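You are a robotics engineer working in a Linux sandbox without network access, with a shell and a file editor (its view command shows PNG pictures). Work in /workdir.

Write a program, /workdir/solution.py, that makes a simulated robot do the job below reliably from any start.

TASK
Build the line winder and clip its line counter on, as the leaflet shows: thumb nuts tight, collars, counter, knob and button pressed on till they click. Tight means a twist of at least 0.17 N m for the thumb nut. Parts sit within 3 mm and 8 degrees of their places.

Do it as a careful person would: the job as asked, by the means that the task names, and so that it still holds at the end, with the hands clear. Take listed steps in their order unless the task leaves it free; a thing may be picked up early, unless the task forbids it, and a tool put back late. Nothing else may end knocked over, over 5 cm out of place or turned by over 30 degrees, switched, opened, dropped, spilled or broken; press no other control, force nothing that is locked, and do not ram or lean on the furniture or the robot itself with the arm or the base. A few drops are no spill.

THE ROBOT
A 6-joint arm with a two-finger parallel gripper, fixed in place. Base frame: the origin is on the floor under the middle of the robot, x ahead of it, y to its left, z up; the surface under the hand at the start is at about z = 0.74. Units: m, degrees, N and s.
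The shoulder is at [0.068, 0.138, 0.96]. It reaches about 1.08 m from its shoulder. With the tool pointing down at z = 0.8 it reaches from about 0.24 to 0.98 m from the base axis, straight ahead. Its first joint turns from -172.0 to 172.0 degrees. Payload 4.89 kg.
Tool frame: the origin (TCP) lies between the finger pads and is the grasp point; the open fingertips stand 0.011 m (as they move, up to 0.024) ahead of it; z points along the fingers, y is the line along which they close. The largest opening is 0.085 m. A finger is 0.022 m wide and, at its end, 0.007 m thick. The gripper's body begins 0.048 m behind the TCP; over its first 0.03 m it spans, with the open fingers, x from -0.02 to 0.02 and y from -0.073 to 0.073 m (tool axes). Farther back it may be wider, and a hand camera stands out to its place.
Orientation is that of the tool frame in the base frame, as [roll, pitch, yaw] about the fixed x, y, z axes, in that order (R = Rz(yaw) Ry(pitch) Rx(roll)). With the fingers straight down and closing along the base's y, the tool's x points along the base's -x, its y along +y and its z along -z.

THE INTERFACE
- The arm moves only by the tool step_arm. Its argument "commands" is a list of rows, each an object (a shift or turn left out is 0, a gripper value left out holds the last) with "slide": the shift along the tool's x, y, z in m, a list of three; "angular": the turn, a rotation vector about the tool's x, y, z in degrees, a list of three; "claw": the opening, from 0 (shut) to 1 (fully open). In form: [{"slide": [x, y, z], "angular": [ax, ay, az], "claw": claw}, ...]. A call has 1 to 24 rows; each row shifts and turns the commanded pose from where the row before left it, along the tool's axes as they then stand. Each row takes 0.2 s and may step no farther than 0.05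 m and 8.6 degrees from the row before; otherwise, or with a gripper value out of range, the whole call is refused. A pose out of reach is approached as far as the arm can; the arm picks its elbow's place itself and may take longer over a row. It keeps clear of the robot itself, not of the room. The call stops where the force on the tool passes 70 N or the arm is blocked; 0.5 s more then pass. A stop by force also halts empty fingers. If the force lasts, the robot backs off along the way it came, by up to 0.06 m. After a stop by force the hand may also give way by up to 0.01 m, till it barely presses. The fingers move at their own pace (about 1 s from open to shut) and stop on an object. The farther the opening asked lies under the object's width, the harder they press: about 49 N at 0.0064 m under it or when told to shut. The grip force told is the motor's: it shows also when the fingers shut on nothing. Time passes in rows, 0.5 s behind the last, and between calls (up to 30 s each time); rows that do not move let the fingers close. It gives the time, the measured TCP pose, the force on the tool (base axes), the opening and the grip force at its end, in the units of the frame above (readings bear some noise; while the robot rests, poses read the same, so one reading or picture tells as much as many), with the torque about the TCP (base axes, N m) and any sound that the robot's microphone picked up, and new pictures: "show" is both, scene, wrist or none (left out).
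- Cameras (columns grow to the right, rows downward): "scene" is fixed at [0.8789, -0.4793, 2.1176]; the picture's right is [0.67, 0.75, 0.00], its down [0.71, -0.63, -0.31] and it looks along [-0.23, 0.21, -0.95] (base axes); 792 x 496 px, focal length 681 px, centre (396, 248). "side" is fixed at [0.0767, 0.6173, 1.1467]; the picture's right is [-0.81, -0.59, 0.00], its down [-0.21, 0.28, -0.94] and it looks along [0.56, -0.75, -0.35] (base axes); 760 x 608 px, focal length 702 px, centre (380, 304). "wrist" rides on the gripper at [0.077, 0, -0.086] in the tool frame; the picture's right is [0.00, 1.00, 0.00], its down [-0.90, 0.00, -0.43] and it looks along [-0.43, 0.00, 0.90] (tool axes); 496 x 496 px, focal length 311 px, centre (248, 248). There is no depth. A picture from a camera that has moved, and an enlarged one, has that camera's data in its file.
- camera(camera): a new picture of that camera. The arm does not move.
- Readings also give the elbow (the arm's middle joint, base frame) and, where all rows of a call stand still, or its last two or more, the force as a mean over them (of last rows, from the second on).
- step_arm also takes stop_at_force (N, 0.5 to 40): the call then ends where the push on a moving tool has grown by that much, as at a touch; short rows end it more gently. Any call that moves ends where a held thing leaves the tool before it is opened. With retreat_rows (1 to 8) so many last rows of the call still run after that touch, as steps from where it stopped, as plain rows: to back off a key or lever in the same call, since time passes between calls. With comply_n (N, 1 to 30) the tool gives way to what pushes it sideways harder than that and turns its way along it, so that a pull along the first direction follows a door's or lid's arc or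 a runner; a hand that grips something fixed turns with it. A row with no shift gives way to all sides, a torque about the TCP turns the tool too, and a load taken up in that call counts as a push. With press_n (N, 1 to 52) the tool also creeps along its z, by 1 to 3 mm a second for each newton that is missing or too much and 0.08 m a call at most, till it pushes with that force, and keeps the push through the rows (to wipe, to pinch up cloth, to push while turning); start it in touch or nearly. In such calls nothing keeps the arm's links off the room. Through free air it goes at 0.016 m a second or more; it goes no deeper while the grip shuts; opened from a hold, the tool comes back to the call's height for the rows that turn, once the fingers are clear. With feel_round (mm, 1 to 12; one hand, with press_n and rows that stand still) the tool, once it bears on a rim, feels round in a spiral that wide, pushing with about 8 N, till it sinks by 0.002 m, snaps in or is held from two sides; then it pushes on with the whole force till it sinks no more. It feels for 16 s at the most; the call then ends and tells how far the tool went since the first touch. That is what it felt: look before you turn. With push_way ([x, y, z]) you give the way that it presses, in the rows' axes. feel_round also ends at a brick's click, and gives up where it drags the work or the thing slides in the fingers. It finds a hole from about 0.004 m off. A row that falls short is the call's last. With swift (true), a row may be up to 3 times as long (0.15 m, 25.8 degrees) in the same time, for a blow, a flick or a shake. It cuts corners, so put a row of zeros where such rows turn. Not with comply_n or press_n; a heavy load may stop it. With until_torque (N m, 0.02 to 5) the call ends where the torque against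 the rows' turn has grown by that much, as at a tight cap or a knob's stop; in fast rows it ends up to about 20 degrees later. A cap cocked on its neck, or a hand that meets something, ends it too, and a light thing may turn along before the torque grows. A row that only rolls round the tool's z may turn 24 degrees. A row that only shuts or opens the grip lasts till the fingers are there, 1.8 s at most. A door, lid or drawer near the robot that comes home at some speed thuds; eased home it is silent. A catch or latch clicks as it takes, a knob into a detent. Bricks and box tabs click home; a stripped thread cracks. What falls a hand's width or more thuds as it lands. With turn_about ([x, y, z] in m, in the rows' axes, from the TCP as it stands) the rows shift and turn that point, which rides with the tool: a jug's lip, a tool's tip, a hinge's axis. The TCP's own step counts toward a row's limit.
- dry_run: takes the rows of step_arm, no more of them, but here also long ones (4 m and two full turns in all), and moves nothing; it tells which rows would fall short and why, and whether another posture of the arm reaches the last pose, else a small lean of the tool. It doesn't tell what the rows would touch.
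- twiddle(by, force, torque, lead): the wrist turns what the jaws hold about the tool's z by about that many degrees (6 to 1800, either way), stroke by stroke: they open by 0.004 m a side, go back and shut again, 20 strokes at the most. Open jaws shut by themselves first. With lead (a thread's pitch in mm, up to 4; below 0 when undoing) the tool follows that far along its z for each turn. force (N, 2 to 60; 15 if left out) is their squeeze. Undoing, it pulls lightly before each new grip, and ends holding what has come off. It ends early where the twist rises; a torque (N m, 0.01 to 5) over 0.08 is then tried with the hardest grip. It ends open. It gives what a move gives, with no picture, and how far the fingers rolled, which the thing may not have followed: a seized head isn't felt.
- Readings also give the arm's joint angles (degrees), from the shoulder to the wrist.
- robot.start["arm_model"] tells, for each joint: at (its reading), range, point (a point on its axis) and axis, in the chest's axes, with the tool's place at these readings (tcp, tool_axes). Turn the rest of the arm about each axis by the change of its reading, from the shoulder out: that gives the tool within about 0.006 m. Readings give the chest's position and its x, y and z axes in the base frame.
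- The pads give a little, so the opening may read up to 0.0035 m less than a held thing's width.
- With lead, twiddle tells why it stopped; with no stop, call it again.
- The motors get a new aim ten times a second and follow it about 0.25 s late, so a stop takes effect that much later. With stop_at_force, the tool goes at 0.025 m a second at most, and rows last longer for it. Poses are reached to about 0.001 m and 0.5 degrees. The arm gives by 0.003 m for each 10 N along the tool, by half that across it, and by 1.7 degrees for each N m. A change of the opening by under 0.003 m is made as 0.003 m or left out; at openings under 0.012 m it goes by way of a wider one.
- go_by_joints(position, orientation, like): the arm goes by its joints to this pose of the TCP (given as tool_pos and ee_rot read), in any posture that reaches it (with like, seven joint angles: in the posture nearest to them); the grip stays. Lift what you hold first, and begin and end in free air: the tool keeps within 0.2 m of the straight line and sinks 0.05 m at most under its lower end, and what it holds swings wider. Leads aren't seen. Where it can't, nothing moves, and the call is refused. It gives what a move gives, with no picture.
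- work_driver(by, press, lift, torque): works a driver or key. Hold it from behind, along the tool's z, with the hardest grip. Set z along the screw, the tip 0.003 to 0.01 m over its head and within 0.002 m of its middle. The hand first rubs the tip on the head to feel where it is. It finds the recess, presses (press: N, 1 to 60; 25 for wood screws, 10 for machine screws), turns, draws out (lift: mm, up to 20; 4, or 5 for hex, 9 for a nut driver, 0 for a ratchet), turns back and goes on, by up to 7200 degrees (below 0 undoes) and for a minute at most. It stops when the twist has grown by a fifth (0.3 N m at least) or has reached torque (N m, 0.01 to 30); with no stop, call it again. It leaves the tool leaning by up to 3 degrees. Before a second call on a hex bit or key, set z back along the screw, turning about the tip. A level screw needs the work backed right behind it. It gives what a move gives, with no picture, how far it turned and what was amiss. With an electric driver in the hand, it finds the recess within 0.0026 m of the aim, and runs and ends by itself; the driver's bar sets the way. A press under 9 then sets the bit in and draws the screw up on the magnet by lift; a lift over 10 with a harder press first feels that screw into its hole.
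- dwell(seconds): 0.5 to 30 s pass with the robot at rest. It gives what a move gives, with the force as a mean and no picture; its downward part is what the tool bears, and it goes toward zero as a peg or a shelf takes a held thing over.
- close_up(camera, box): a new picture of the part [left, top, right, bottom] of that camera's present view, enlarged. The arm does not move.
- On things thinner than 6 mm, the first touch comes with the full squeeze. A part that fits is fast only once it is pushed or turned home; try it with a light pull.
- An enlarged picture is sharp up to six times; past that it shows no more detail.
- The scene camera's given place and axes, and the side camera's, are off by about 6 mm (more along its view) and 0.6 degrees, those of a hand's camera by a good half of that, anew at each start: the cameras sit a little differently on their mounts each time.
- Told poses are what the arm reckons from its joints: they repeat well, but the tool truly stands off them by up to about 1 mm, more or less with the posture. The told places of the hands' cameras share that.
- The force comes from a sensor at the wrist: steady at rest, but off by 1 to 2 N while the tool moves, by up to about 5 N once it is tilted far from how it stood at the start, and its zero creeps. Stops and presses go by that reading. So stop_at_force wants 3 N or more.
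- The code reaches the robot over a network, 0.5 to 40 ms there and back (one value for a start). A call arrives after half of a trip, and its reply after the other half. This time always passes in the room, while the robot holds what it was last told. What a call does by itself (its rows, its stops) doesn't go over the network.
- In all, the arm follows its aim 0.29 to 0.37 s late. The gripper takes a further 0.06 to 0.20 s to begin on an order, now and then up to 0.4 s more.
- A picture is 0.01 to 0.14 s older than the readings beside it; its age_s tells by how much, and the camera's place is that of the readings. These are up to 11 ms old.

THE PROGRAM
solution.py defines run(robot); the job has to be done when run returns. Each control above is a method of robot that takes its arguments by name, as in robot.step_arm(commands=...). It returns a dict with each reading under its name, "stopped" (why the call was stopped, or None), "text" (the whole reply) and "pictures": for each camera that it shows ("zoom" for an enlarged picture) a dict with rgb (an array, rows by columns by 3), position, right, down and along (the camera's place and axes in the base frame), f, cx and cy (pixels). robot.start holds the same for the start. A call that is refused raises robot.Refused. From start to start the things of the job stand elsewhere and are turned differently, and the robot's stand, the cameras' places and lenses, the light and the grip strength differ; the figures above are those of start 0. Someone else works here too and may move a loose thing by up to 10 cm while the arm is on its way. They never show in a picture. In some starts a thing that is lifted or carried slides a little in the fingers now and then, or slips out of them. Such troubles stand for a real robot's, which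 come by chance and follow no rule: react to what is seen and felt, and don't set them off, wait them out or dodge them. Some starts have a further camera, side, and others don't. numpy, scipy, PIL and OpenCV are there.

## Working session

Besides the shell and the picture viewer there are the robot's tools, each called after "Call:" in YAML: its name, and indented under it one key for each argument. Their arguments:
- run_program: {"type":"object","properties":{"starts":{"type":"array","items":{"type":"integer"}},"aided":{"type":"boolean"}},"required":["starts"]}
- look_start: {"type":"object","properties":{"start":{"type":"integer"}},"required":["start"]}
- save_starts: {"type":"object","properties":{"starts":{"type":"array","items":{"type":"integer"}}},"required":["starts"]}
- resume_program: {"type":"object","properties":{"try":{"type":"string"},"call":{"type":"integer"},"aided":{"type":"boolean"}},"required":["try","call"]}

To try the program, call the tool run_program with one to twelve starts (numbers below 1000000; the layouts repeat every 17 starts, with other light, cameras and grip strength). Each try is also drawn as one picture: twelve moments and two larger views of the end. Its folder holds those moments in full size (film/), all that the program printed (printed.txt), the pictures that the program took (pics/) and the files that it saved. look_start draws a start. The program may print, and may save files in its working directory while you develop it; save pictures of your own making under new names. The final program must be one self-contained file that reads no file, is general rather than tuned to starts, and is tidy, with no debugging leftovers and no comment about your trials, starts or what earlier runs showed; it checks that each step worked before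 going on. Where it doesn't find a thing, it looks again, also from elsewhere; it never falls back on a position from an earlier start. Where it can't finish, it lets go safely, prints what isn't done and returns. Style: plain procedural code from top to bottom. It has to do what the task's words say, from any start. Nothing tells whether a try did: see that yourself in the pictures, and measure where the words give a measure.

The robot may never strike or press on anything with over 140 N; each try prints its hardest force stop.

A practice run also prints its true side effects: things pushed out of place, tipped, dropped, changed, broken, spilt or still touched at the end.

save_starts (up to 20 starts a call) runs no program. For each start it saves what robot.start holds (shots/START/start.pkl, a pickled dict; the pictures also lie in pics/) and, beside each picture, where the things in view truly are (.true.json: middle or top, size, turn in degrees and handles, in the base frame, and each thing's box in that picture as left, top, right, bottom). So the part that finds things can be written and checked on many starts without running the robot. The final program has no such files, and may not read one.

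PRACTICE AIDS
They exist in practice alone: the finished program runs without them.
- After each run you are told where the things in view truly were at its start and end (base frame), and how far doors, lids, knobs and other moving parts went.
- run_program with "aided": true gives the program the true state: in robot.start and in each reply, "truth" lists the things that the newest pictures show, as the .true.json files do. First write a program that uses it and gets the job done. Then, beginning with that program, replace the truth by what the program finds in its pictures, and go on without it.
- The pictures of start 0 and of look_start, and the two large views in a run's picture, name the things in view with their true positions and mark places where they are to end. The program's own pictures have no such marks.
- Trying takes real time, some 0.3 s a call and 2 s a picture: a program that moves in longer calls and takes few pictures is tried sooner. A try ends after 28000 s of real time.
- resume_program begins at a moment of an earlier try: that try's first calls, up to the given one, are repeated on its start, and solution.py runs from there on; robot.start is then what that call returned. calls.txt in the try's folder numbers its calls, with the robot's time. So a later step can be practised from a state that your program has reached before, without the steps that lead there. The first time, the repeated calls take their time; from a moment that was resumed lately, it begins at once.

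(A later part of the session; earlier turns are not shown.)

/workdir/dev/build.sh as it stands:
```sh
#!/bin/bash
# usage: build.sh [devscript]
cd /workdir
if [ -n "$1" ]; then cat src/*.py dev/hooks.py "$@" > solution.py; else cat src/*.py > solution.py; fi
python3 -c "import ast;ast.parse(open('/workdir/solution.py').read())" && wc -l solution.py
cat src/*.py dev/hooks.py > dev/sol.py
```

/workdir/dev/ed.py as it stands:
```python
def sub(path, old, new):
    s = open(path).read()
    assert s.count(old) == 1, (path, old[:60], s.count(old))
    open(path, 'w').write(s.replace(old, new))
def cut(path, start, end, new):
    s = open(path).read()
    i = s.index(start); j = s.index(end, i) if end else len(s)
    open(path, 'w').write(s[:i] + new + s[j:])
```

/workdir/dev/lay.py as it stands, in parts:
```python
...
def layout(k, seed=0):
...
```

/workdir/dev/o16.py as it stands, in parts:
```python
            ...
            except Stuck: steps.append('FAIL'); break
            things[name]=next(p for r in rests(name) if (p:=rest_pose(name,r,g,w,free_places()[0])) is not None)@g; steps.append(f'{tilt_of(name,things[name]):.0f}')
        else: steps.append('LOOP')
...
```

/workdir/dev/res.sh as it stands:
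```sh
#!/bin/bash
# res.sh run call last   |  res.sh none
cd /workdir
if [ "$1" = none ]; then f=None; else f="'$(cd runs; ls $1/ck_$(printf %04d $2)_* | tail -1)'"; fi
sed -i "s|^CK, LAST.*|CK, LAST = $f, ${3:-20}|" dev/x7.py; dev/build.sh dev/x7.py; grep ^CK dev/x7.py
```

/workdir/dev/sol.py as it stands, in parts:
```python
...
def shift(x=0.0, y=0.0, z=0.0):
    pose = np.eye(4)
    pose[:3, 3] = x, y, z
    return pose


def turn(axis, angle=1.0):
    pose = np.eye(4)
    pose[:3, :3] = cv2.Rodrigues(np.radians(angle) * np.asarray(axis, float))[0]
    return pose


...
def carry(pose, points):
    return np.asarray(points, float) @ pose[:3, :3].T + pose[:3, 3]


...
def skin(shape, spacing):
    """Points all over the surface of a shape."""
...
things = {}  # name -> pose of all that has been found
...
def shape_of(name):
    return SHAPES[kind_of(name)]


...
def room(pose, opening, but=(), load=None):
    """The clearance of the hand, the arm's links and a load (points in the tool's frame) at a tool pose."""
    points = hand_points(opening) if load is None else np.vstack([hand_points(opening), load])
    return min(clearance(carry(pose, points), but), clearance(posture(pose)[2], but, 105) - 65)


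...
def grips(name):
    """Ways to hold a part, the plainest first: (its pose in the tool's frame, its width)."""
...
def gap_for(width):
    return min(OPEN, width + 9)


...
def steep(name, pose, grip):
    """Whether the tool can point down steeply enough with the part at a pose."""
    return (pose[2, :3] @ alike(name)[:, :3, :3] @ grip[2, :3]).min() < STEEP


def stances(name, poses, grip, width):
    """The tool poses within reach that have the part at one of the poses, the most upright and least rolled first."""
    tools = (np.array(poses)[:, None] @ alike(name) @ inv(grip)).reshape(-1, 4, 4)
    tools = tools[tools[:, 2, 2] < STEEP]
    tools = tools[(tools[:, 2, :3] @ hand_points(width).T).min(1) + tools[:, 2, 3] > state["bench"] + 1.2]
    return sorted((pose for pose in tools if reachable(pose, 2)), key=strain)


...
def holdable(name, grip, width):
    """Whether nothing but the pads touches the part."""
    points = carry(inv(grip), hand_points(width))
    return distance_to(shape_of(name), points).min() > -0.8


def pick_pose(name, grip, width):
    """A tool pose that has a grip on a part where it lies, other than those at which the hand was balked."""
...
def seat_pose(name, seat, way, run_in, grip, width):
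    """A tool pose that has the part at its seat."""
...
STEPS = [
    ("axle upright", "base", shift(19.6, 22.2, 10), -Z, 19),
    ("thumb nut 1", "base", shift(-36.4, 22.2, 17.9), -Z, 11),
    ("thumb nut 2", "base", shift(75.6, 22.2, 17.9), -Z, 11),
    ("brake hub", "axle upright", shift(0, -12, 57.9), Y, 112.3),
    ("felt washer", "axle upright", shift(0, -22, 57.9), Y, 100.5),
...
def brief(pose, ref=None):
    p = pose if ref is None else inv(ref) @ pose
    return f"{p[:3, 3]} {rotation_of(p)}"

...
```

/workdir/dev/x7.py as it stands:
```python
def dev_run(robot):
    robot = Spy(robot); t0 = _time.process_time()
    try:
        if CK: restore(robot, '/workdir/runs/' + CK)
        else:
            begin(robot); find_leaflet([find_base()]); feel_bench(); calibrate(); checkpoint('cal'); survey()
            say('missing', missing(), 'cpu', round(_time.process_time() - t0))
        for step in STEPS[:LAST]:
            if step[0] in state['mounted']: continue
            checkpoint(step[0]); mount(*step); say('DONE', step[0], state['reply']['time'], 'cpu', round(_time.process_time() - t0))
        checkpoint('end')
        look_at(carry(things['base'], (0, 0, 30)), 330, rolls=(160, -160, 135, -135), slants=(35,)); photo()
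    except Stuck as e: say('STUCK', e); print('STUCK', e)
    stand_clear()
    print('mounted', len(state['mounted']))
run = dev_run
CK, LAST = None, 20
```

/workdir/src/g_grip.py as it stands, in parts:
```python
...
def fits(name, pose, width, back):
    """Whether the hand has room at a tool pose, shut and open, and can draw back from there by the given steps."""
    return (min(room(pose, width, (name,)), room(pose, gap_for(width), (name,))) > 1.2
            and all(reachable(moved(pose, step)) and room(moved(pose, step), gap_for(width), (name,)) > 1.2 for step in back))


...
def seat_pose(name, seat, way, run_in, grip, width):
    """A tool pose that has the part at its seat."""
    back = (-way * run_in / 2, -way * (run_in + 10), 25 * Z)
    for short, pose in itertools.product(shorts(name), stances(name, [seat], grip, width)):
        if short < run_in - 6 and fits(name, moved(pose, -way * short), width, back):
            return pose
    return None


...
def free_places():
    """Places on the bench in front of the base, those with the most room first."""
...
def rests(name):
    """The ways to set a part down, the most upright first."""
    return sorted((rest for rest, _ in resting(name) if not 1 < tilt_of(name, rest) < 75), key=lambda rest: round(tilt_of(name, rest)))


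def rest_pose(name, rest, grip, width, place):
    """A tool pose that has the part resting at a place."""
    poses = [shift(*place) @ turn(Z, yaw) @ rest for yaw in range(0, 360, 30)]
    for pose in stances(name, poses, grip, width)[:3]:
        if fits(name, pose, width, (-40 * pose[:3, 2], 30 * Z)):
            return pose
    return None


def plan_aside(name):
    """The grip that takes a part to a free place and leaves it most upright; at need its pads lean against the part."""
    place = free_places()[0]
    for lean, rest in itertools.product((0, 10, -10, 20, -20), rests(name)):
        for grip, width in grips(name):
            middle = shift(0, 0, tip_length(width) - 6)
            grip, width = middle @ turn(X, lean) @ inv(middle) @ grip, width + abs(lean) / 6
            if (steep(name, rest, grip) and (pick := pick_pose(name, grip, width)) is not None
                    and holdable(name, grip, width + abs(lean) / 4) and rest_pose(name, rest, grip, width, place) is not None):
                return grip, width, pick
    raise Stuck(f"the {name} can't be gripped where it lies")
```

```bash
cd /workdir && dev/build.sh dev/x7.py && cat > dev/o17.py <<'E'
from lay import *
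layout(int(sys.argv[1])); things['leaflet']=things['base']@shift(150,50,0)@turn(Y,28.6)
for name,host,seat,way,run_in in STEPS:
    seat, way = things[host] @ seat, things[host][:3, :3] @ way
    if name=='jog button':
        for n,(grip,width) in enumerate(grips(name)[:24]):
            st=stances(name,[seat],grip,width)
            pk=pick_pose(name,grip,width)
            print(n,brief(grip),steep(name,seat,grip),pk is not None,holdable(name,grip,width),len(st),
                  np.round(sorted([min(room(p,width,(name,)),room(p,gap_for(width),(name,))) for p in st])[-3:],2), seat_pose(name,seat,way,run_in,grip,width) is not None)
    things[name]=seat
E
cd dev && python3 o17.py 3
```

```text
1739 solution.py
0 [ 0.    0.   26.45] [127.28 127.28   0.  ] True True True 22 [2.09 2.09 2.09] False
1 [-0.   -0.   26.45] [ 127.28 -127.28   -0.  ] True True True 22 [2.09 2.09 2.09] False
2 [-4.    0.   26.45] [127.28 127.28   0.  ] True True True 22 [2.09 2.09 2.09] False
3 [ 4.    0.   26.45] [127.28 127.28   0.  ] True True True 22 [2.09 2.09 2.09] False
4 [-4.   -0.   26.45] [ 127.28 -127.28   -0.  ] True True True 22 [2.09 2.09 2.09] False
5 [ 4.   -0.   26.45] [ 127.28 -127.28   -0.  ] True True True 22 [2.09 2.09 2.09] False
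6 [ 0.    0.   27.95] [127.28 127.28   0.  ] True True True 22 [3.59 3.59 3.59] False
7 [-0.   -0.   27.95] [ 127.28 -127.28   -0.  ] True True True 22 [3.59 3.59 3.59] False
8 [-4.    0.   27.95] [127.28 127.28   0.  ] True True True 22 [3.59 3.59 3.59] False
9 [ 4.    0.   27.95] [127.28 127.28   0.  ] True True True 22 [3.59 3.59 3.59] False
10 [-4.   -0.   27.95] [ 127.28 -127.28   -0.  ] True True True 22 [3.59 3.59 3.59] False
11 [ 4.   -0.   27.95] [ 127.28 -127.28   -0.  ] True True True 22 [3.59 3.59 3.59] False
12 [ 1.68  0.   26.23] [-119.27 -119.27   15.7 ] True False True 21 [-0.6 -0.6 -0.6] False
13 [-1.68 -0.   26.23] [-119.27  119.27  -15.7 ] True False True 22 [-0.6 -0.6 -0.6] False
14 [-1.68  0.   26.23] [119.27 119.27  15.7 ] True False True 22 [-0.6 -0.6 -0.6] False
15 [ 1.68 -0.   26.23] [ 119.27 -119.27  -15.7 ] True False True 21 [-0.6 -0.6 -0.6] False
16 [-7.    0.   26.45] [127.28 127.28   0.  ] True True True 22 [2.09 2.09 2.09] False
17 [ 7.    0.   26.45] [127.28 127.28   0.  ] True True True 22 [2.09 2.09 2.09] False
18 [-7.   -0.   26.45] [ 127.28 -127.28   -0.  ] True True True 22 [2.09 2.09 2.09] False
19 [ 7.   -0.   26.45] [ 127.28 -127.28   -0.  ] True True True 22 [2.09 2.09 2.09] False
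20 [-2.32  0.   26.23] [-119.27 -119.27   15.7 ] True False True 21 [-1.63 -1.63 -1.63] False
21 [ 5.68  0.   26.23] [-119.27 -119.27   15.7 ] True False True 21 [0.44 0.44 0.44] False
22 [-5.68 -0.   26.23] [-119.27  119.27  -15.7 ] True False True 22 [0.44 0.44 0.44] False
23 [ 2.32 -0.   26.23] [-119.27  119.27  -15.7 ] True False True 22 [-1.63 -1.63 -1.63] False
```

```bash
cd /workdir && python3 - <<'E'
import sys; sys.path.insert(0,'dev')
from ed import *
sub('src/g_grip.py','if short < run_in - 6 and fits','if short <= max(0, run_in - 7) and fits')
E
dev/build.sh dev/x7.py; cd dev; (python3 o10.py 0 0 1 2 3 4 5 6 7 8 > /tmp/a.txt &  python3 o10.py 0 9 10 11 12 13 14 15 16 > /tmp/b.txt; wait); cat /tmp/a.txt /tmp/b.txt
```

```text
1739 solution.py
0 5s line counter 54/30 w48.6
1 5s felt washer 15/0 w35.4; line counter: ASIDE w48.6 tilt0 at[-145. -160.] True
2 2s line counter 39/45 w48.6
3 2s line counter 54/30 w48.6
4 2s felt washer 15/0 w35.4; line counter: ASIDE w48.6 tilt84 at[-126. -402.] True
5 3s line counter: ASIDE w48.6 tilt84 at[ -72. -424.] True; tool block 15/15 w23.7
6 4s axle upright 15/15 w31.7; brake hub 15/0 w43.7; felt washer 21/15 w35.4; axle collar 15/0 w26.8; counter shoe: ASIDE w15.6 tilt0 at[ 216. -299.] True; line counter 54/30 w48.6
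7 2s felt washer 15/0 w35.4; line counter: ASIDE w48.6 tilt84 at[ 140. -329.] True
8 2s brake hub 15/0 w43.7; felt washer 15/0 w35.4; line counter 54/30 w48.6
9 5s felt washer 15/0 w35.4; line counter 54/30 w48.6
10 5s line counter: ASIDE w48.6 tilt84 at[ 192. -355.] True
11 2s felt washer 15/0 w35.4; counter shoe 45/45 w41.7; line counter 54/30 w48.6
12 2s felt washer 15/0 w35.4; line counter 54/30 w48.6
13 3s brake hub 15/0 w43.7; felt washer 15/0 w35.4
14 2s line counter 39/45 w48.6
15 2s line counter 54/30 w48.6; speed knob 15/15 w21.2
16 6s thumb nut 4 15/15 w23.6; line counter: ASIDE w50.3 tilt84 at[ 139. -476.] True; tool block 15/15 w37.7
```

```bash
cd /workdir && python3 - <<'E'
import sys; sys.path.insert(0,'dev')
from ed import *
cut('src/g_grip.py','def rest_pose(','def plan_aside(','''def rest_pose(name, rest, grip, width, place):
    """A tool pose that has the part resting at a place, or just above it if a fingertip comes down first."""
    for above in (0, 3, 6):
        poses = [shift(*place + above * Z) @ turn(Z, yaw) @ rest for yaw in range(0, 360, 30)]
        for pose in stances(name, poses, grip, width)[:3]:
            if fits(name, pose, width, (-40 * pose[:3, 2], 30 * Z)):
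                return pose
    return None


''')
sub('dev/o16.py',"things[name]=next(p for r in rests(name) if (p:=rest_pose(name,r,g,w,free_places()[0])) is not None)@g;","things[name]=next(p for r in rests(name) if (p:=rest_pose(name,r,g,w,free_places()[0])) is not None)@g; things[name][2,3]-=carry(things[name],skin(shape_of(name),3))[:,2].min()-740;")
E
dev/build.sh dev/x7.py; cd dev; (timeout 550 python3 o16.py 3 -200,-50,0 > /tmp/a.txt &  timeout 550 python3 o16.py 8 20,-80,10 "thumb nut 1" "speed knob" "jog button" "counter shoe" "tool block" > /tmp/b.txt; wait); cat /tmp/a.txt /tmp/b.txt
```

```text
1740 solution.py
axle upright     54s 0>ok(0/0) 100>100>ok(55/45) 135>90>90>90>LOOP 135>FAIL 132>100>ok(55/45) 132>100>ok(55/45) 90>0>ok(0/0) 90>90>90>90>LOOP
thumb nut 1      14s 0>ok(0/0) 180>180>180>180>LOOP 43>ok(43/0) 90>0>ok(0/0)
thumb nut 2      14s 0>ok(0/0) 180>180>180>180>LOOP 43>ok(43/0) 90>0>ok(0/0)
brake hub         0s 0>ok(0/0) 90>ok(45/45)
felt washer       1s 0>ok(0/0) 90>ok(45/45)
braid spool       1s 0>ok(0/0) 90>ok(45/45)
brass spacer      1s 0>ok(0/0) 90>ok(45/45)
axle collar       0s 0>ok(0/0) 90>ok(45/45)
drive disc        1s 0>ok(0/0) 90>ok(45/45)
take-up spool     1s 0>ok(0/0) 90>ok(45/47)
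shaft collar      0s 0>ok(0/0) 90>ok(45/45)
counter rail     20s 0>ok(0/0) 90>90>90>90>LOOP 133>FAIL 180>90>ok(45/45) 90>ok(45/45)
thumb nut 4       8s 0>ok(0/0) 180>180>180>180>LOOP 43>ok(43/0) 90>ok(45/45)
counter shoe     35s 0>ok(0/0) 130>90>0>ok(0/0) 90>90>0>ok(0/0) 180>90>0>ok(0/0) 144>130>90>0>LOOP 144>130>90>90>LOOP 90>90>ok(45/45) 90>ok(45/45) 90>90>ok(45/45) 90>90>90>ok(45/45) 90>90>90>ok(45/45)
line counter      3s 0>ok(0/0) 84>84>ok(54/30) 84>ok(54/30) 85>ok(55/30) 86>86>ok(56/30) 52>ok(52/0) 170>84>ok(54/30) 68>ok(56/15) 68>ok(56/15) 54>ok(24/30) 69>ok(57/15) 69>ok(57/15)
tool block        4s 0>ok(0/0) 180>90>0>ok(0/0) 90>90>0>ok(0/0) 90>90>ok(45/45)
line guide        1s 0>ok(0/0) 90>0>ok(0/0) 88>88>ok(58/30)
speed knob       13s 0>ok(0/0) 180>90>90>0>LOOP 90>0>ok(0/0)
jog button       10s 0>ok(0/0) 180>180>180>180>LOOP 90>90>90>90>LOOP
thumb nut 1     128s 0>ok(0/0) 180>180>180>180>LOOP 43>ok(2/45) 90>90>90>0>LOOP
```

```bash
cd /workdir && dev/res.sh none && rm -rf src_020 && cp -r src src_020 && df -h . | tail -1 && du -sh runs
```

```text
1740 solution.py
CK, LAST = None, 20
/dev/vda        252G  3.8G   78G   5% /
2.3G	runs
```

Call:
run_program:
  starts: [68,69,70,71,72,73,74,75,76,77,78,79]

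```text
start 68: the program ran to its end; ended at 1275 s after 714 calls; force stops 0; side effects: none; picture: runs/020_start68/film.png
truly, at the start (base frame, m): axle upright middle [0.629, 0.211, 0.777], turned 85.0 degrees; brake hub middle [0.654, -0.496, 0.768], turned 0.0 degrees; felt washer middle [0.654, -0.544, 0.764], turned 0.0 degrees; braid spool middle [0.63, -0.422, 0.79], turned 0.0 degrees; brass spacer middle [0.586, -0.493, 0.756], turned 0.0 degrees; drive disc middle [0.456, 0.135, 0.769], turned -90.0 degrees; empty take-up spool middle [0.486, 0.228, 0.773], turned -90.0 degrees; counter rail middle [0.44, -0.479, 0.752], turned -130.0 degrees; counter shoe middle [0.844, -0.407, 0.751], turned 25.0 degrees; line guide middle [0.562, 0.182, 0.779], turned -90.0 degrees; tool block middle [0.609, 0.11, 0.747], turned -90.0 degrees; axle collar middle [0.586, -0.543, 0.759], turned 0.0 degrees; shaft collar middle [0.508, 0.135, 0.757], turned -90.0 degrees; clip-on line counter middle [0.367, -0.263, 0.758], turned 121.0 degrees; thumb nut middle [0.365, 0.155, 0.747], turned -165.0 degrees; thumb nut middle [0.642, -0.301, 0.747], turned -132.0 degrees
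truly, at the end (base frame, m): axle upright middle [0.593, -0.109, 0.787], turned 171.0 degrees; brake hub middle [0.593, -0.071, 0.807], turned 0.0 degrees; felt washer middle [0.593, -0.081, 0.807], turned 0.0 degrees; braid spool middle [0.593, -0.112, 0.807], turned 0.0 degrees; brass spacer middle [0.593, -0.148, 0.807], turned 0.0 degrees; drive disc middle [0.555, 0.025, 0.788], turned -90.0 degrees; empty take-up spool middle [0.523, 0.025, 0.787], turned -90.0 degrees; counter rail middle [0.5, -0.161, 0.762], turned -90.0 degrees; counter shoe middle [0.493, -0.161, 0.775], turned -90.0 degrees; line guide middle [0.494, -0.032, 0.783], turned -90.0 degrees; tool block middle [0.632, 0.025, 0.819], turned -90.0 degrees; axle collar middle [0.593, -0.165, 0.808], turned 0.0 degrees; shaft collar middle [0.488, 0.025, 0.788], turned -90.0 degrees; clip-on line counter middle [0.501, -0.161, 0.804], turned -90.0 degrees; thumb nut middle [0.648, -0.058, 0.765], turned 145.0 degrees; thumb nut middle [0.5, -0.213, 0.771], turned -148.0 degrees
mounted 20

start 69: the program ran to its end; ended at 1198 s after 686 calls; force stops 0; side effects: none; picture: runs/020_start69/film.png
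truly, at the start (base frame, m): axle upright middle [0.43, 0.597, 0.777], turned 136.0 degrees; brake hub middle [0.955, 0.112, 0.768], turned 45.0 degrees; felt washer middle [0.989, 0.078, 0.764], turned 45.0 degrees; braid spool middle [0.885, 0.147, 0.79], turned 45.0 degrees; brass spacer middle [0.904, 0.066, 0.756], turned 45.0 degrees; drive disc middle [0.368, 0.418, 0.769], turned -45.0 degrees; empty take-up spool middle [0.324, 0.505, 0.773], turned -45.0 degrees; counter rail middle [0.654, -0.015, 0.752], turned 180.0 degrees; counter shoe middle [0.711, 0.069, 0.751], turned 118.0 degrees; line guide middle [0.41, 0.526, 0.779], turned -45.0 degrees; tool block middle [0.422, 0.24, 0.747], turned -126.0 degrees; axle collar middle [0.94, 0.03, 0.759], turned 45.0 degrees; shaft collar middle [0.405, 0.455, 0.757], turned -45.0 degrees; clip-on line counter middle [0.613, 0.16, 0.758], turned 89.0 degrees; thumb nut middle [0.48, 0.159, 0.747], turned -68.0 degrees; thumb nut middle [0.6, 0.066, 0.747], turned -32.0 degrees
truly, at the end (base frame, m): axle upright middle [0.637, 0.342, 0.787], turned -166.0 degrees; brake hub middle [0.61, 0.369, 0.807], turned 45.0 degrees; felt washer middle [0.617, 0.362, 0.807], turned -135.0 degrees; braid spool middle [0.639, 0.34, 0.807], turned 45.0 degrees; brass spacer middle [0.665, 0.315, 0.807], turned 45.0 degrees; drive disc middle [0.516, 0.41, 0.788], turned -45.0 degrees; empty take-up spool middle [0.494, 0.387, 0.787], turned -45.0 degrees; counter rail middle [0.608, 0.24, 0.762], turned 135.0 degrees; counter shoe middle [0.603, 0.235, 0.775], turned -45.0 degrees; line guide middle [0.513, 0.327, 0.783], turned -45.0 degrees; tool block middle [0.571, 0.464, 0.819], turned 135.0 degrees; axle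 collar middle [0.677, 0.302, 0.808], turned 45.0 degrees; shaft collar middle [0.469, 0.363, 0.788], turned -45.0 degrees; clip-on line counter middle [0.609, 0.241, 0.804], turned -45.0 degrees; thumb nut middle [0.641, 0.417, 0.765], turned -71.0 degrees; thumb nut middle [0.646, 0.203, 0.771], turned -36.0 degrees
mounted 20

start 70: the program ran to its end; ended at 1203 s after 706 calls; force stops 0; side effects: none; picture: runs/020_start70/film.png
truly, at the start (base frame, m): axle upright middle [0.505, 0.613, 0.777], turned 125.0 degrees; brake hub middle [0.919, 0.077, 0.768], turned 45.0 degrees; felt washer middle [0.953, 0.043, 0.764], turned 45.0 degrees; braid spool middle [0.85, 0.112, 0.79], turned 45.0 degrees; brass spacer middle [0.869, 0.031, 0.756], turned 45.0 degrees; drive disc middle [0.333, 0.383, 0.769], turned -45.0 degrees; empty take-up spool middle [0.288, 0.47, 0.773], turned -45.0 degrees; counter rail middle [0.596, -0.085, 0.752], turned 47.0 degrees; counter shoe middle [0.559, 0.117, 0.751], turned 26.0 degrees; line guide middle [0.375, 0.491, 0.779], turned -45.0 degrees; tool block middle [0.394, 0.272, 0.747], turned 145.0 degrees; axle collar middle [0.904, -0.005, 0.759], turned 45.0 degrees; shaft collar middle [0.37, 0.419, 0.757], turned -45.0 degrees; clip-on line counter middle [0.733, 0.219, 0.758], turned -89.0 degrees; thumb nut middle [0.679, 0.15, 0.747], turned 126.0 degrees; thumb nut middle [0.282, 0.268, 0.747], turned 86.0 degrees
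truly, at the end (base frame, m): axle upright middle [0.601, 0.307, 0.787], turned -151.0 degrees; brake hub middle [0.574, 0.334, 0.808], turned 45.0 degrees; felt washer middle [0.581, 0.327, 0.808], turned 45.0 degrees; braid spool middle [0.603, 0.305, 0.807], turned 45.0 degrees; brass spacer middle [0.629, 0.28, 0.808], turned 45.0 degrees; drive disc middle [0.481, 0.375, 0.788], turned -45.0 degrees; empty take-up spool middle [0.458, 0.352, 0.787], turned -45.0 degrees; counter rail middle [0.573, 0.205, 0.762], turned -45.0 degrees; counter shoe middle [0.569, 0.2, 0.775], turned -45.0 degrees; line guide middle [0.478, 0.291, 0.783], turned -45.0 degrees; tool block middle [0.535, 0.43, 0.819], turned 135.0 degrees; axle collar middle [0.641, 0.267, 0.808], turned 45.0 degrees; shaft collar middle [0.433, 0.328, 0.788], turned -45.0 degrees; clip-on line counter middle [0.574, 0.205, 0.804], turned -44.0 degrees; thumb nut middle [0.535, 0.243, 0.771], turned 149.0 degrees; thumb nut middle [0.526, 0.303, 0.765], turned 76.0 degrees
mounted 20

start 71: the program ran to its end; ended at 178 s after 102 calls; force stops 0; side effects: none; picture: runs/020_start71/film.png
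truly, at the start (base frame, m): axle upright middle [0.363, 0.6, 0.777], turned 138.0 degrees; brake hub middle [0.884, 0.112, 0.768], turned 45.0 degrees; felt washer middle [0.918, 0.078, 0.764], turned 45.0 degrees; braid spool middle [0.815, 0.147, 0.79], turned 45.0 degrees; brass spacer middle [0.834, 0.066, 0.756], turned 45.0 degrees; drive disc middle [0.298, 0.418, 0.769], turned -45.0 degrees; empty take-up spool middle [0.253, 0.505, 0.773], turned -45.0 degrees; counter rail middle [0.539, 0.075, 0.752], turned -10.0 degrees; counter shoe middle [0.867, 0.358, 0.751], turned -58.0 degrees; line guide middle [0.339, 0.526, 0.779], turned -45.0 degrees; tool block middle [0.493, 0.549, 0.747], turned 78.0 degrees; axle collar middle [0.869, 0.031, 0.759], turned 45.0 degrees; shaft collar middle [0.334, 0.455, 0.757], turned -45.0 degrees; clip-on line counter middle [0.751, 0.051, 0.758], turned -174.0 degrees; thumb nut middle [0.237, 0.252, 0.747], turned -170.0 degrees; thumb nut middle [0.341, 0.298, 0.747], turned 89.0 degrees
truly, at the end (base frame, m): axle upright middle [0.596, 0.313, 0.787], turned 133.0 degrees; brake hub middle [0.884, 0.112, 0.768], turned 45.0 degrees; felt washer middle [0.918, 0.078, 0.764], turned 45.0 degrees; braid spool middle [0.815, 0.147, 0.79], turned 45.0 degrees; brass spacer middle [0.834, 0.066, 0.756], turned 45.0 degrees; drive disc middle [0.298, 0.418, 0.769], turned -45.0 degrees; empty take-up spool middle [0.253, 0.505, 0.773], turned -45.0 degrees; counter rail middle [0.539, 0.075, 0.752], turned -10.0 degrees; counter shoe middle [0.867, 0.358, 0.751], turned -58.0 degrees; line guide middle [0.339, 0.526, 0.779], turned -45.0 degrees; tool block middle [0.493, 0.549, 0.747], turned 78.0 degrees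; axle collar middle [0.869, 0.031, 0.759], turned 45.0 degrees; shaft collar middle [0.334, 0.455, 0.757], turned -45.0 degrees; clip-on line counter middle [0.751, 0.051, 0.758], turned -174.0 degrees; thumb nut middle [0.237, 0.252, 0.747], turned -170.0 degrees; thumb nut middle [0.341, 0.298, 0.747], turned 89.0 degrees
STUCK the axle upright was not found
mounted 0

start 72: the program ran to its end; ended at 1250 s after 761 calls; force stops 0; side effects: none; picture: runs/020_start72/film.png
truly, at the start (base frame, m): axle upright middle [0.442, 0.67, 0.777], turned 136.0 degrees; brake hub middle [0.955, 0.183, 0.768], turned 45.0 degrees; felt washer middle [0.989, 0.149, 0.764], turned 45.0 degrees; braid spool middle [0.885, 0.218, 0.79], turned 45.0 degrees; brass spacer middle [0.904, 0.137, 0.756], turned 45.0 degrees; drive disc middle [0.368, 0.489, 0.769], turned -45.0 degrees; empty take-up spool middle [0.324, 0.576, 0.773], turned -45.0 degrees; counter rail middle [0.756, 0.107, 0.752], turned -131.0 degrees; counter shoe middle [0.494, 0.216, 0.751], turned 163.0 degrees; line guide middle [0.41, 0.597, 0.779], turned -45.0 degrees; tool block middle [0.409, 0.4, 0.747], turned 101.0 degrees; axle collar middle [0.94, 0.101, 0.759], turned 45.0 degrees; shaft collar middle [0.405, 0.525, 0.757], turned -45.0 degrees; clip-on line counter middle [0.823, 0.053, 0.758], turned -163.0 degrees; thumb nut middle [0.789, 0.26, 0.747], turned 161.0 degrees; thumb nut middle [0.733, 0.225, 0.747], turned 136.0 degrees
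truly, at the end (base frame, m): axle upright middle [0.637, 0.413, 0.787], turned -148.0 degrees; brake hub middle [0.61, 0.44, 0.807], turned 45.0 degrees; felt washer middle [0.617, 0.433, 0.808], turned -135.0 degrees; braid spool middle [0.639, 0.411, 0.807], turned 45.0 degrees; brass spacer middle [0.665, 0.386, 0.807], turned 45.0 degrees; drive disc middle [0.516, 0.481, 0.788], turned -45.0 degrees; empty take-up spool middle [0.493, 0.458, 0.787], turned -45.0 degrees; counter rail middle [0.608, 0.311, 0.762], turned 135.0 degrees; counter shoe middle [0.603, 0.305, 0.775], turned -45.0 degrees; line guide middle [0.513, 0.397, 0.783], turned -45.0 degrees; tool block middle [0.571, 0.535, 0.819], turned -45.0 degrees; axle collar middle [0.677, 0.373, 0.808], turned 45.0 degrees; shaft collar middle [0.469, 0.434, 0.788], turned -45.0 degrees; clip-on line counter middle [0.609, 0.311, 0.804], turned -45.0 degrees; thumb nut middle [0.571, 0.349, 0.771], turned 159.0 degrees; thumb nut middle [0.641, 0.488, 0.765], turned 128.0 degrees
mounted 20

start 73: the program ran to its end; ended at 1258 s after 745 calls; force stops 0; side effects: none; picture: runs/020_start73/film.png
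truly, at the start (base frame, m): axle upright middle [0.403, 0.621, 0.777], turned 135.0 degrees; brake hub middle [0.919, 0.147, 0.768], turned 45.0 degrees; felt washer middle [0.953, 0.113, 0.764], turned 45.0 degrees; braid spool middle [0.85, 0.183, 0.79], turned 45.0 degrees; brass spacer middle [0.869, 0.101, 0.756], turned 45.0 degrees; drive disc middle [0.333, 0.453, 0.769], turned -45.0 degrees; empty take-up spool middle [0.288, 0.54, 0.773], turned -45.0 degrees; counter rail middle [0.507, 0.028, 0.752], turned 40.0 degrees; counter shoe middle [0.923, 0.296, 0.751], turned 21.0 degrees; line guide middle [0.375, 0.562, 0.779], turned -45.0 degrees; tool block middle [0.51, 0.725, 0.747], turned 112.0 degrees; axle collar middle [0.904, 0.066, 0.759], turned 45.0 degrees; shaft collar middle [0.37, 0.49, 0.757], turned -45.0 degrees; clip-on line counter middle [0.842, 0.038, 0.758], turned 11.0 degrees; thumb nut middle [0.775, 0.301, 0.747], turned 143.0 degrees; thumb nut middle [0.467, 0.296, 0.747], turned -154.0 degrees
truly, at the end (base frame, m): axle upright middle [0.601, 0.377, 0.787], turned -158.0 degrees; brake hub middle [0.574, 0.404, 0.807], turned 45.0 degrees; felt washer middle [0.581, 0.397, 0.807], turned 45.0 degrees; braid spool middle [0.603, 0.375, 0.807], turned 45.0 degrees; brass spacer middle [0.628, 0.35, 0.808], turned 45.0 degrees; drive disc middle [0.481, 0.446, 0.787], turned -45.0 degrees; empty take-up spool middle [0.458, 0.423, 0.787], turned -45.0 degrees; counter rail middle [0.573, 0.276, 0.762], turned -45.0 degrees; counter shoe middle [0.568, 0.27, 0.775], turned -45.0 degrees; line guide middle [0.478, 0.362, 0.783], turned -45.0 degrees; tool block middle [0.535, 0.5, 0.819], turned -45.0 degrees; axle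 collar middle [0.64, 0.337, 0.808], turned 45.0 degrees; shaft collar middle [0.433, 0.398, 0.788], turned -45.0 degrees; clip-on line counter middle [0.574, 0.276, 0.804], turned -45.0 degrees; thumb nut middle [0.61, 0.238, 0.771], turned 138.0 degrees; thumb nut middle [0.526, 0.373, 0.765], turned -163.0 degrees
mounted 20

start 74: the program ran to its end; ended at 159 s after 92 calls; force stops 0; side effects: none; picture: runs/020_start74/film.png
truly, at the start (base frame, m): axle upright middle [0.538, 0.77, 0.777], turned 130.0 degrees; brake hub middle [0.99, 0.218, 0.768], turned 45.0 degrees; felt washer middle [1.024, 0.184, 0.764], turned 45.0 degrees; braid spool middle [0.921, 0.253, 0.79], turned 45.0 degrees; brass spacer middle [0.94, 0.172, 0.756], turned 45.0 degrees; drive disc middle [0.404, 0.524, 0.769], turned -45.0 degrees; empty take-up spool middle [0.359, 0.611, 0.773], turned -45.0 degrees; counter rail middle [0.624, 0.102, 0.752], turned -31.0 degrees; counter shoe middle [1.01, 0.393, 0.751], turned 74.0 degrees; line guide middle [0.445, 0.632, 0.779], turned -45.0 degrees; tool block middle [0.459, 0.298, 0.747], turned -88.0 degrees; axle collar middle [0.975, 0.136, 0.759], turned 45.0 degrees; shaft collar middle [0.441, 0.561, 0.757], turned -45.0 degrees; clip-on line counter middle [0.749, 0.132, 0.758], turned -10.0 degrees; thumb nut middle [0.861, 0.334, 0.747], turned 138.0 degrees; thumb nut middle [0.715, 0.254, 0.747], turned -21.0 degrees
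truly, at the end (base frame, m): axle upright middle [0.704, 0.413, 0.787], turned 136.0 degrees; brake hub middle [0.99, 0.218, 0.768], turned 45.0 degrees; felt washer middle [1.024, 0.184, 0.764], turned 45.0 degrees; braid spool middle [0.921, 0.253, 0.79], turned 45.0 degrees; brass spacer middle [0.94, 0.172, 0.756], turned 45.0 degrees; drive disc middle [0.404, 0.524, 0.769], turned -45.0 degrees; empty take-up spool middle [0.359, 0.611, 0.773], turned -45.0 degrees; counter rail middle [0.624, 0.102, 0.752], turned -31.0 degrees; counter shoe middle [1.01, 0.393, 0.751], turned 74.0 degrees; line guide middle [0.445, 0.632, 0.779], turned -45.0 degrees; tool block middle [0.459, 0.298, 0.747], turned -88.0 degrees; axle collar middle [0.975, 0.136, 0.759], turned 45.0 degrees; shaft collar middle [0.441, 0.561, 0.757], turned -45.0 degrees; clip-on line counter middle [0.749, 0.132, 0.758], turned -10.0 degrees; thumb nut middle [0.861, 0.334, 0.747], turned 138.0 degrees; thumb nut middle [0.715, 0.254, 0.747], turned -21.0 degrees
STUCK the axle upright was not found
mounted 0

start 75: the program ran to its end; ended at 1291 s after 710 calls; force stops 0; side effects: none; picture: runs/020_start75/film.png
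truly, at the start (base frame, m): axle upright middle [0.484, 0.711, 0.777], turned 145.0 degrees; brake hub middle [0.955, 0.183, 0.768], turned 45.0 degrees; felt washer middle [0.989, 0.149, 0.764], turned 45.0 degrees; braid spool middle [0.885, 0.218, 0.79], turned 45.0 degrees; brass spacer middle [0.904, 0.137, 0.756], turned 45.0 degrees; drive disc middle [0.368, 0.489, 0.769], turned -45.0 degrees; empty take-up spool middle [0.324, 0.576, 0.773], turned -45.0 degrees; counter rail middle [0.762, 0.256, 0.752], turned 100.0 degrees; counter shoe middle [0.639, 0.116, 0.751], turned -47.0 degrees; line guide middle [0.41, 0.597, 0.779], turned -45.0 degrees; tool block middle [0.387, 0.253, 0.747], turned -120.0 degrees; axle collar middle [0.94, 0.101, 0.759], turned 45.0 degrees; shaft collar middle [0.405, 0.525, 0.757], turned -45.0 degrees; clip-on line counter middle [0.959, 0.295, 0.758], turned 20.0 degrees; thumb nut middle [0.548, 0.17, 0.747], turned 147.0 degrees; thumb nut middle [0.436, 0.4, 0.747], turned -93.0 degrees
truly, at the end (base frame, m): axle upright middle [0.637, 0.413, 0.787], turned -178.0 degrees; brake hub middle [0.61, 0.44, 0.807], turned 45.0 degrees; felt washer middle [0.617, 0.433, 0.808], turned 45.0 degrees; braid spool middle [0.639, 0.411, 0.807], turned 45.0 degrees; brass spacer middle [0.665, 0.386, 0.807], turned 45.0 degrees; drive disc middle [0.516, 0.481, 0.788], turned -45.0 degrees; empty take-up spool middle [0.493, 0.458, 0.787], turned -45.0 degrees; counter rail middle [0.608, 0.312, 0.762], turned 135.0 degrees; counter shoe middle [0.603, 0.306, 0.775], turned -45.0 degrees; line guide middle [0.513, 0.397, 0.783], turned -45.0 degrees; tool block middle [0.571, 0.535, 0.819], turned 135.0 degrees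; axle collar middle [0.677, 0.374, 0.808], turned 45.0 degrees; shaft collar middle [0.469, 0.434, 0.788], turned -45.0 degrees; clip-on line counter middle [0.609, 0.312, 0.804], turned -45.0 degrees; thumb nut middle [0.571, 0.349, 0.771], turned 170.0 degrees; thumb nut middle [0.561, 0.409, 0.765], turned -109.0 degrees
mounted 20

start 76: the program ran to its end; ended at 1161 s after 679 calls; force stops 0; side effects: none; picture: runs/020_start76/film.png
truly, at the start (base frame, m): axle upright middle [0.472, 0.568, 0.777], turned 134.0 degrees; brake hub middle [0.99, 0.076, 0.768], turned 45.0 degrees; felt washer middle [1.024, 0.042, 0.764], turned 45.0 degrees; braid spool middle [0.921, 0.112, 0.79], turned 45.0 degrees; brass spacer middle [0.94, 0.03, 0.756], turned 45.0 degrees; drive disc middle [0.404, 0.383, 0.769], turned -45.0 degrees; empty take-up spool middle [0.359, 0.47, 0.773], turned -45.0 degrees; counter rail middle [0.708, -0.119, 0.752], turned 119.0 degrees; counter shoe middle [0.836, 0.216, 0.751], turned 165.0 degrees; line guide middle [0.445, 0.491, 0.779], turned -45.0 degrees; tool block middle [0.392, 0.287, 0.747], turned 30.0 degrees; axle collar middle [0.975, -0.005, 0.759], turned 45.0 degrees; shaft collar middle [0.441, 0.419, 0.757], turned -45.0 degrees; clip-on line counter middle [0.608, 0.056, 0.758], turned 160.0 degrees; thumb nut middle [0.771, 0.001, 0.747], turned -150.0 degrees; thumb nut middle [0.495, 0.278, 0.747], turned 75.0 degrees
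truly, at the end (base frame, m): axle upright middle [0.672, 0.307, 0.787], turned -155.0 degrees; brake hub middle [0.645, 0.334, 0.808], turned -135.0 degrees; felt washer middle [0.652, 0.327, 0.807], turned -135.0 degrees; braid spool middle [0.674, 0.305, 0.807], turned 45.0 degrees; brass spacer middle [0.7, 0.28, 0.807], turned 45.0 degrees; drive disc middle [0.552, 0.375, 0.787], turned -45.0 degrees; empty take-up spool middle [0.529, 0.352, 0.787], turned -45.0 degrees; counter rail middle [0.644, 0.205, 0.762], turned 135.0 degrees; counter shoe middle [0.638, 0.199, 0.775], turned -45.0 degrees; line guide middle [0.549, 0.291, 0.783], turned -45.0 degrees; tool block middle [0.606, 0.43, 0.819], turned -45.0 degrees; axle collar middle [0.712, 0.267, 0.808], turned 45.0 degrees; shaft collar middle [0.504, 0.327, 0.788], turned -45.0 degrees; clip-on line counter middle [0.644, 0.205, 0.804], turned -45.0 degrees; thumb nut middle [0.681, 0.168, 0.771], turned -141.0 degrees; thumb nut middle [0.597, 0.303, 0.765], turned 61.0 degrees
mounted 20

start 77: the program ran to its end; ended at 1142 s after 677 calls; force stops 0; side effects: none; picture: runs/020_start77/film.png
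truly, at the start (base frame, m): axle upright middle [0.525, 0.596, 0.777], turned 152.0 degrees; brake hub middle [0.955, 0.041, 0.768], turned 45.0 degrees; felt washer middle [0.989, 0.007, 0.764], turned 45.0 degrees; braid spool middle [0.885, 0.077, 0.79], turned 45.0 degrees; brass spacer middle [0.904, -0.005, 0.756], turned 45.0 degrees; drive disc middle [0.368, 0.347, 0.769], turned -45.0 degrees; empty take-up spool middle [0.324, 0.434, 0.773], turned -45.0 degrees; counter rail middle [0.631, -0.14, 0.752], turned -56.0 degrees; counter shoe middle [0.495, 0.147, 0.751], turned -16.0 degrees; line guide middle [0.41, 0.455, 0.779], turned -45.0 degrees; tool block middle [0.272, 0.195, 0.747], turned -148.0 degrees; axle collar middle [0.94, -0.04, 0.759], turned 45.0 degrees; shaft collar middle [0.405, 0.384, 0.757], turned -45.0 degrees; clip-on line counter middle [0.688, -0.034, 0.758], turned -65.0 degrees; thumb nut middle [0.48, 0.001, 0.747], turned -125.0 degrees; thumb nut middle [0.463, 0.201, 0.747], turned -34.0 degrees
truly, at the end (base frame, m): axle upright middle [0.636, 0.271, 0.787], turned -160.0 degrees; brake hub middle [0.609, 0.299, 0.807], turned 45.0 degrees; felt washer middle [0.616, 0.292, 0.808], turned -135.0 degrees; braid spool middle [0.638, 0.27, 0.807], turned 45.0 degrees; brass spacer middle [0.664, 0.244, 0.808], turned -135.0 degrees; drive disc middle [0.516, 0.339, 0.788], turned -45.0 degrees; empty take-up spool middle [0.493, 0.317, 0.787], turned -45.0 degrees; counter rail middle [0.609, 0.17, 0.762], turned -45.0 degrees; counter shoe middle [0.603, 0.165, 0.775], turned -45.0 degrees; line guide middle [0.513, 0.256, 0.783], turned -45.0 degrees; tool block middle [0.571, 0.394, 0.819], turned -45.0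 degrees; axle collar middle [0.676, 0.232, 0.808], turned 45.0 degrees; shaft collar middle [0.469, 0.292, 0.788], turned -45.0 degrees; clip-on line counter middle [0.609, 0.17, 0.804], turned -44.0 degrees; thumb nut middle [0.646, 0.132, 0.771], turned -114.0 degrees; thumb nut middle [0.641, 0.347, 0.765], turned -54.0 degrees
mounted 20

start 78: the program ran to its end; ended at 1320 s after 740 calls; force stops 0; side effects: none; picture: runs/020_start78/film.png
truly, at the start (base frame, m): axle upright middle [0.422, 0.572, 0.777], turned 127.0 degrees; brake hub middle [0.919, 0.076, 0.768], turned 45.0 degrees; felt washer middle [0.953, 0.042, 0.764], turned 45.0 degrees; braid spool middle [0.85, 0.112, 0.79], turned 45.0 degrees; brass spacer middle [0.869, 0.03, 0.756], turned 45.0 degrees; drive disc middle [0.333, 0.383, 0.769], turned -45.0 degrees; empty take-up spool middle [0.289, 0.47, 0.773], turned -45.0 degrees; counter rail middle [0.691, 0.189, 0.752], turned -124.0 degrees; counter shoe middle [0.723, 0.051, 0.751], turned 85.0 degrees; line guide middle [0.375, 0.491, 0.779], turned -45.0 degrees; tool block middle [0.471, 0.203, 0.747], turned -59.0 degrees; axle collar middle [0.904, -0.005, 0.759], turned 45.0 degrees; shaft collar middle [0.37, 0.419, 0.757], turned -45.0 degrees; clip-on line counter middle [0.937, 0.22, 0.758], turned -53.0 degrees; thumb nut middle [0.491, 0.486, 0.747], turned -50.0 degrees; thumb nut middle [0.532, 0.012, 0.747], turned -79.0 degrees
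truly, at the end (base frame, m): axle upright middle [0.601, 0.307, 0.787], turned -171.0 degrees; brake hub middle [0.574, 0.334, 0.807], turned 45.0 degrees; felt washer middle [0.581, 0.327, 0.807], turned 45.0 degrees; braid spool middle [0.603, 0.306, 0.807], turned 45.0 degrees; brass spacer middle [0.629, 0.28, 0.807], turned 45.0 degrees; drive disc middle [0.481, 0.375, 0.788], turned -45.0 degrees; empty take-up spool middle [0.458, 0.352, 0.787], turned -45.0 degrees; counter rail middle [0.573, 0.205, 0.762], turned -45.0 degrees; counter shoe middle [0.569, 0.199, 0.775], turned -45.0 degrees; line guide middle [0.478, 0.292, 0.783], turned -45.0 degrees; tool block middle [0.536, 0.429, 0.819], turned -45.0 degrees; axle collar middle [0.641, 0.268, 0.808], turned 45.0 degrees; shaft collar middle [0.434, 0.327, 0.788], turned -45.0 degrees; clip-on line counter middle [0.574, 0.205, 0.804], turned -45.0 degrees; thumb nut middle [0.526, 0.303, 0.765], turned -2.0 degrees; thumb nut middle [0.61, 0.168, 0.771], turned -68.0 degrees
mounted 20

start 79: the program ran to its end; ended at 556 s after 253 calls; force stops 0; side effects: none; picture: runs/020_start79/film.png
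truly, at the start (base frame, m): axle upright middle [0.853, 0.222, 0.777], turned 97.0 degrees; brake hub middle [0.804, -0.496, 0.768], turned 0.0 degrees; felt washer middle [0.804, -0.544, 0.764], turned 0.0 degrees; braid spool middle [0.78, -0.422, 0.79], turned 0.0 degrees; brass spacer middle [0.736, -0.493, 0.756], turned 0.0 degrees; drive disc middle [0.606, 0.135, 0.769], turned -90.0 degrees; empty take-up spool middle [0.636, 0.228, 0.773], turned -90.0 degrees; counter rail middle [0.445, -0.269, 0.752], turned -15.0 degrees; counter shoe middle [0.987, -0.438, 0.751], turned -88.0 degrees; line guide middle [0.712, 0.182, 0.779], turned -90.0 degrees; tool block middle [0.508, 0.155, 0.747], turned -168.0 degrees; axle collar middle [0.736, -0.543, 0.759], turned 0.0 degrees; shaft collar middle [0.658, 0.135, 0.757], turned -90.0 degrees; clip-on line counter middle [0.543, -0.475, 0.758], turned 74.0 degrees; thumb nut middle [0.743, -0.26, 0.747], turned -98.0 degrees; thumb nut middle [0.564, -0.035, 0.747], turned -162.0 degrees
truly, at the end (base frame, m): axle upright middle [0.742, -0.108, 0.787], turned 105.0 degrees; brake hub middle [0.743, -0.07, 0.807], turned 0.0 degrees; felt washer middle [0.839, -0.485, 0.75], turned -138.0 degrees; braid spool middle [0.78, -0.422, 0.79], turned 0.0 degrees; brass spacer middle [0.736, -0.493, 0.756], turned 0.0 degrees; drive disc middle [0.606, 0.135, 0.769], turned -90.0 degrees; empty take-up spool middle [0.636, 0.228, 0.773], turned -90.0 degrees; counter rail middle [0.445, -0.269, 0.752], turned -15.0 degrees; counter shoe middle [0.987, -0.438, 0.751], turned -88.0 degrees; line guide middle [0.712, 0.182, 0.779], turned -90.0 degrees; tool block middle [0.508, 0.155, 0.747], turned -168.0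 degrees; axle collar middle [0.736, -0.543, 0.759], turned 0.0 degrees; shaft collar middle [0.658, 0.135, 0.757], turned -90.0 degrees; clip-on line counter middle [0.543, -0.475, 0.758], turned 74.0 degrees; thumb nut middle [0.743, -0.26, 0.747], turned -98.0 degrees; thumb nut middle [0.798, -0.058, 0.765], turned 161.0 degrees
STUCK the felt washer can't be gripped where it lies
mounted 4
```

```bash
cd /workdir; for s in 71 74; do echo == $s; grep -v "      try" runs/020_start$s/say.txt | sed -n '/missing/,$p' | cut -c1-170 | head -30; done; echo == 79;  grep -v "      try" runs/020_start79/say.txt | sed -n '/DONE brake hub/,$p' | cut -c1-260 | head -40
```

```text
== 71
[53] missing [] cpu 16
[56] locate axle upright fit 0.76 [-3.46 -0.9  -0.1 ] [-0.08  0.05  0.19]
[59] gripped axle upright 32.0 31.7 [0.  0.4 0.8] 52.7
[62] in hand axle upright fit 0.35 [0.67 0.42 0.05] [-0.04  0.2   0.  ]
[62] slid axle upright fit 0.79 [-0.03  0.26  6.78] [0.14 1.74 0.13]
[63] host axle upright fit 0.84 [ 0.32  0.21 -0.1 ] [-0.09  0.03 -0.04]
[64] LOST axle upright time: 98.0 tool_pos: [0.5299, 0.378, 0.842] ee_rot: [179.6, 1.7, 135.0] force: [0.6, 0.2, -0.2] ft_torque: [-0.04, 0.07, 0.0] grip_width: 0.0 grasp
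[68] hangs axle upright fit 0.33 [-0.56  0.31 -9.92] [-0.74  2.32 -0.65]
[68] forget axle upright
[101] STUCK the axle upright was not found
== 74
[53] missing [] cpu 15
[56] locate axle upright fit 0.83 [ 0.08  1.23 -0.05] [-0.09 -0.1  -0.17]
[59] gripped axle upright 32.1 31.7 [-1.2 -0.5 -0.6] 48.7
[61] LOST axle upright time: 98.6 tool_pos: [0.6589, 0.4608, 0.8427] ee_rot: [-179.9, -15.3, 134.9] force: [-0.9, 0.5, -0.4] ft_torque: [-0.08, -0.13, 0.02] grip_width: 0
[63] forget axle upright
[91] STUCK the axle upright was not found
== 79
[236] DONE brake hub 529.1 cpu 47
[240] locate felt washer fit 0.87 [-0.    1.02  0.01] [-0.04  0.   -1.32]
[244] gripped felt washer 34.3 35.4 [-0.1 -1.1 -0.4] 4.7
[246] LOST felt washer time: 546.7 tool_pos: [0.79, -0.3441, 0.8698] ee_rot: [172.8, -1.0, 89.0] force: [0.5, -1.2, -0.9] ft_torque: [0.19, 0.01, 0.05] grip_width: 0.0329 grasp_force: 0.0 joint angles: [-36.3, 46.6, 0.0, 66
[248] forget felt washer
[252] identify felt washer fit 0.70 [ 118.2  -408.32    4.02] [88.02  0.08 -0.27]
[252] STUCK the felt washer can't be gripped where it lies
```

```bash
cd /workdir && for s in 68 69 70 72 73 75 76 77 78 79; do echo == $s; grep -E "LOST|slid [a-z]|forget|early|hangs|missing" runs/020_start$s/say.txt | cut -c1-150; done; cat dev/ov.py dev/pick.py dev/short.py
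```

```text
== 68
[54] missing [] cpu 16
[558] forget counter shoe
== 69
[54] missing [] cpu 20
[576] slid line counter fit 0.86 [-1.94  0.07  0.08] [-0.09  1.16 -0.06]
== 70
[53] missing [] cpu 16
== 72
[53] missing [] cpu 18
[635] slid speed knob fit 0.58 [1.22 0.18 3.99] [  0.02 -33.5    0.01]
[690] forget speed knob
== 73
[55] missing [] cpu 23
[331] slid brass spacer fit 1.00 [-0.13  0.33  0.57] [-0.05 -2.33 -0.  ]
[591] LOST counter shoe time: 1056.8 tool_pos: [0.6214, 0.292, 0.8697] ee_rot: [-180.0, 0.0, -126.4] force: [-0.1, -0.4, -0.6] ft_torque: [0.06, 0.0, 
[593] forget counter shoe
== 75
[52] missing [] cpu 19
== 76
[54] missing [] cpu 18
== 77
[54] missing [] cpu 19
== 78
[54] missing [] cpu 18
[321] slid brass spacer fit 0.99 [-0.24  0.15  1.12] [-0.02 -2.52 -0.06]
[517] forget thumb nut 4
== 79
[55] missing [] cpu 23
[246] LOST felt washer time: 546.7 tool_pos: [0.79, -0.3441, 0.8698] ee_rot: [172.8, -1.0, 89.0] force: [0.5, -1.2, -0.9] ft_torque: [0.19, 0.01, 0.05
[248] forget felt washer
import sys,glob,cv2,numpy as np,os
d=sys.argv[1]; lo=int(sys.argv[2]); hi=int(sys.argv[3]); cols=int(sys.argv[4]) if len(sys.argv)>4 else 4; size=int(sys.argv[5]) if len(sys.argv)>5 else 400
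pat=sys.argv[6] if len(sys.argv)>6 else ''
fs=[f for f in sorted(glob.glob(d+'/ov/*.jpg')) if lo<=int(os.path.basename(f)[:4])<=hi and pat in f]
ims=[cv2.resize(cv2.imread(f),(size,size),interpolation=cv2.INTER_AREA) for f in fs]
while len(ims)%cols: ims.append(ims[0]*0)
cv2.imwrite('/workdir/m0.png',np.vstack([np.hstack(ims[k:k+cols]) for k in range(0,len(ims),cols)]))
import sys,glob,cv2,numpy as np,os
cols=int(sys.argv[1]); size=int(sys.argv[2]); ims=[]
for a in sys.argv[3:]:
    run,calls=a.split(':')
    for c in calls.split(','):
        raw=c.endswith('r'); c=int(c.rstrip('r'))
        if raw:
            import pickle; ims.append(((pickle.load(open(f'runs/{run}/views/{c:04d}.pkl','rb'))['rgb'][...,::-1]/255)**.75*255).astype(np.uint8))
        else: ims+=[cv2.imread(f) for f in sorted(glob.glob(f'runs/{run}/ov/{c:04d}_*'))]
ims=[cv2.resize(i,(size,size),interpolation=cv2.INTER_AREA) for i in ims]
while len(ims)%cols: ims.append(ims[0]*0)
cv2.imwrite('/workdir/m0.png',np.vstack([np.hstack(ims[k:k+cols]) for k in range(0,len(ims),cols)]))
import sys,re
for l in open(sys.argv[1]+'/log.txt'):
    l=re.sub(r' \| (joint angles|elbow|joints allow[^:]*|chest position|chest axes): \[[^|]*\]','',l.rstrip())
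    l=l.replace('tool_pos: ','').replace('ee_rot: ','').replace('grip_width','w').replace('grasp_force','g').replace('ft_torque','T').replace('force:','F').replace('time: ','t')
    m=re.match(r'\[(\d+)\]',l)
    if m: n=int(m.group(1))
    if int(sys.argv[2])<=n<=int(sys.argv[3]): print(l if not l.startswith('    ') else l[2:], end='\n' if not m or 'camera' in l else '')
```

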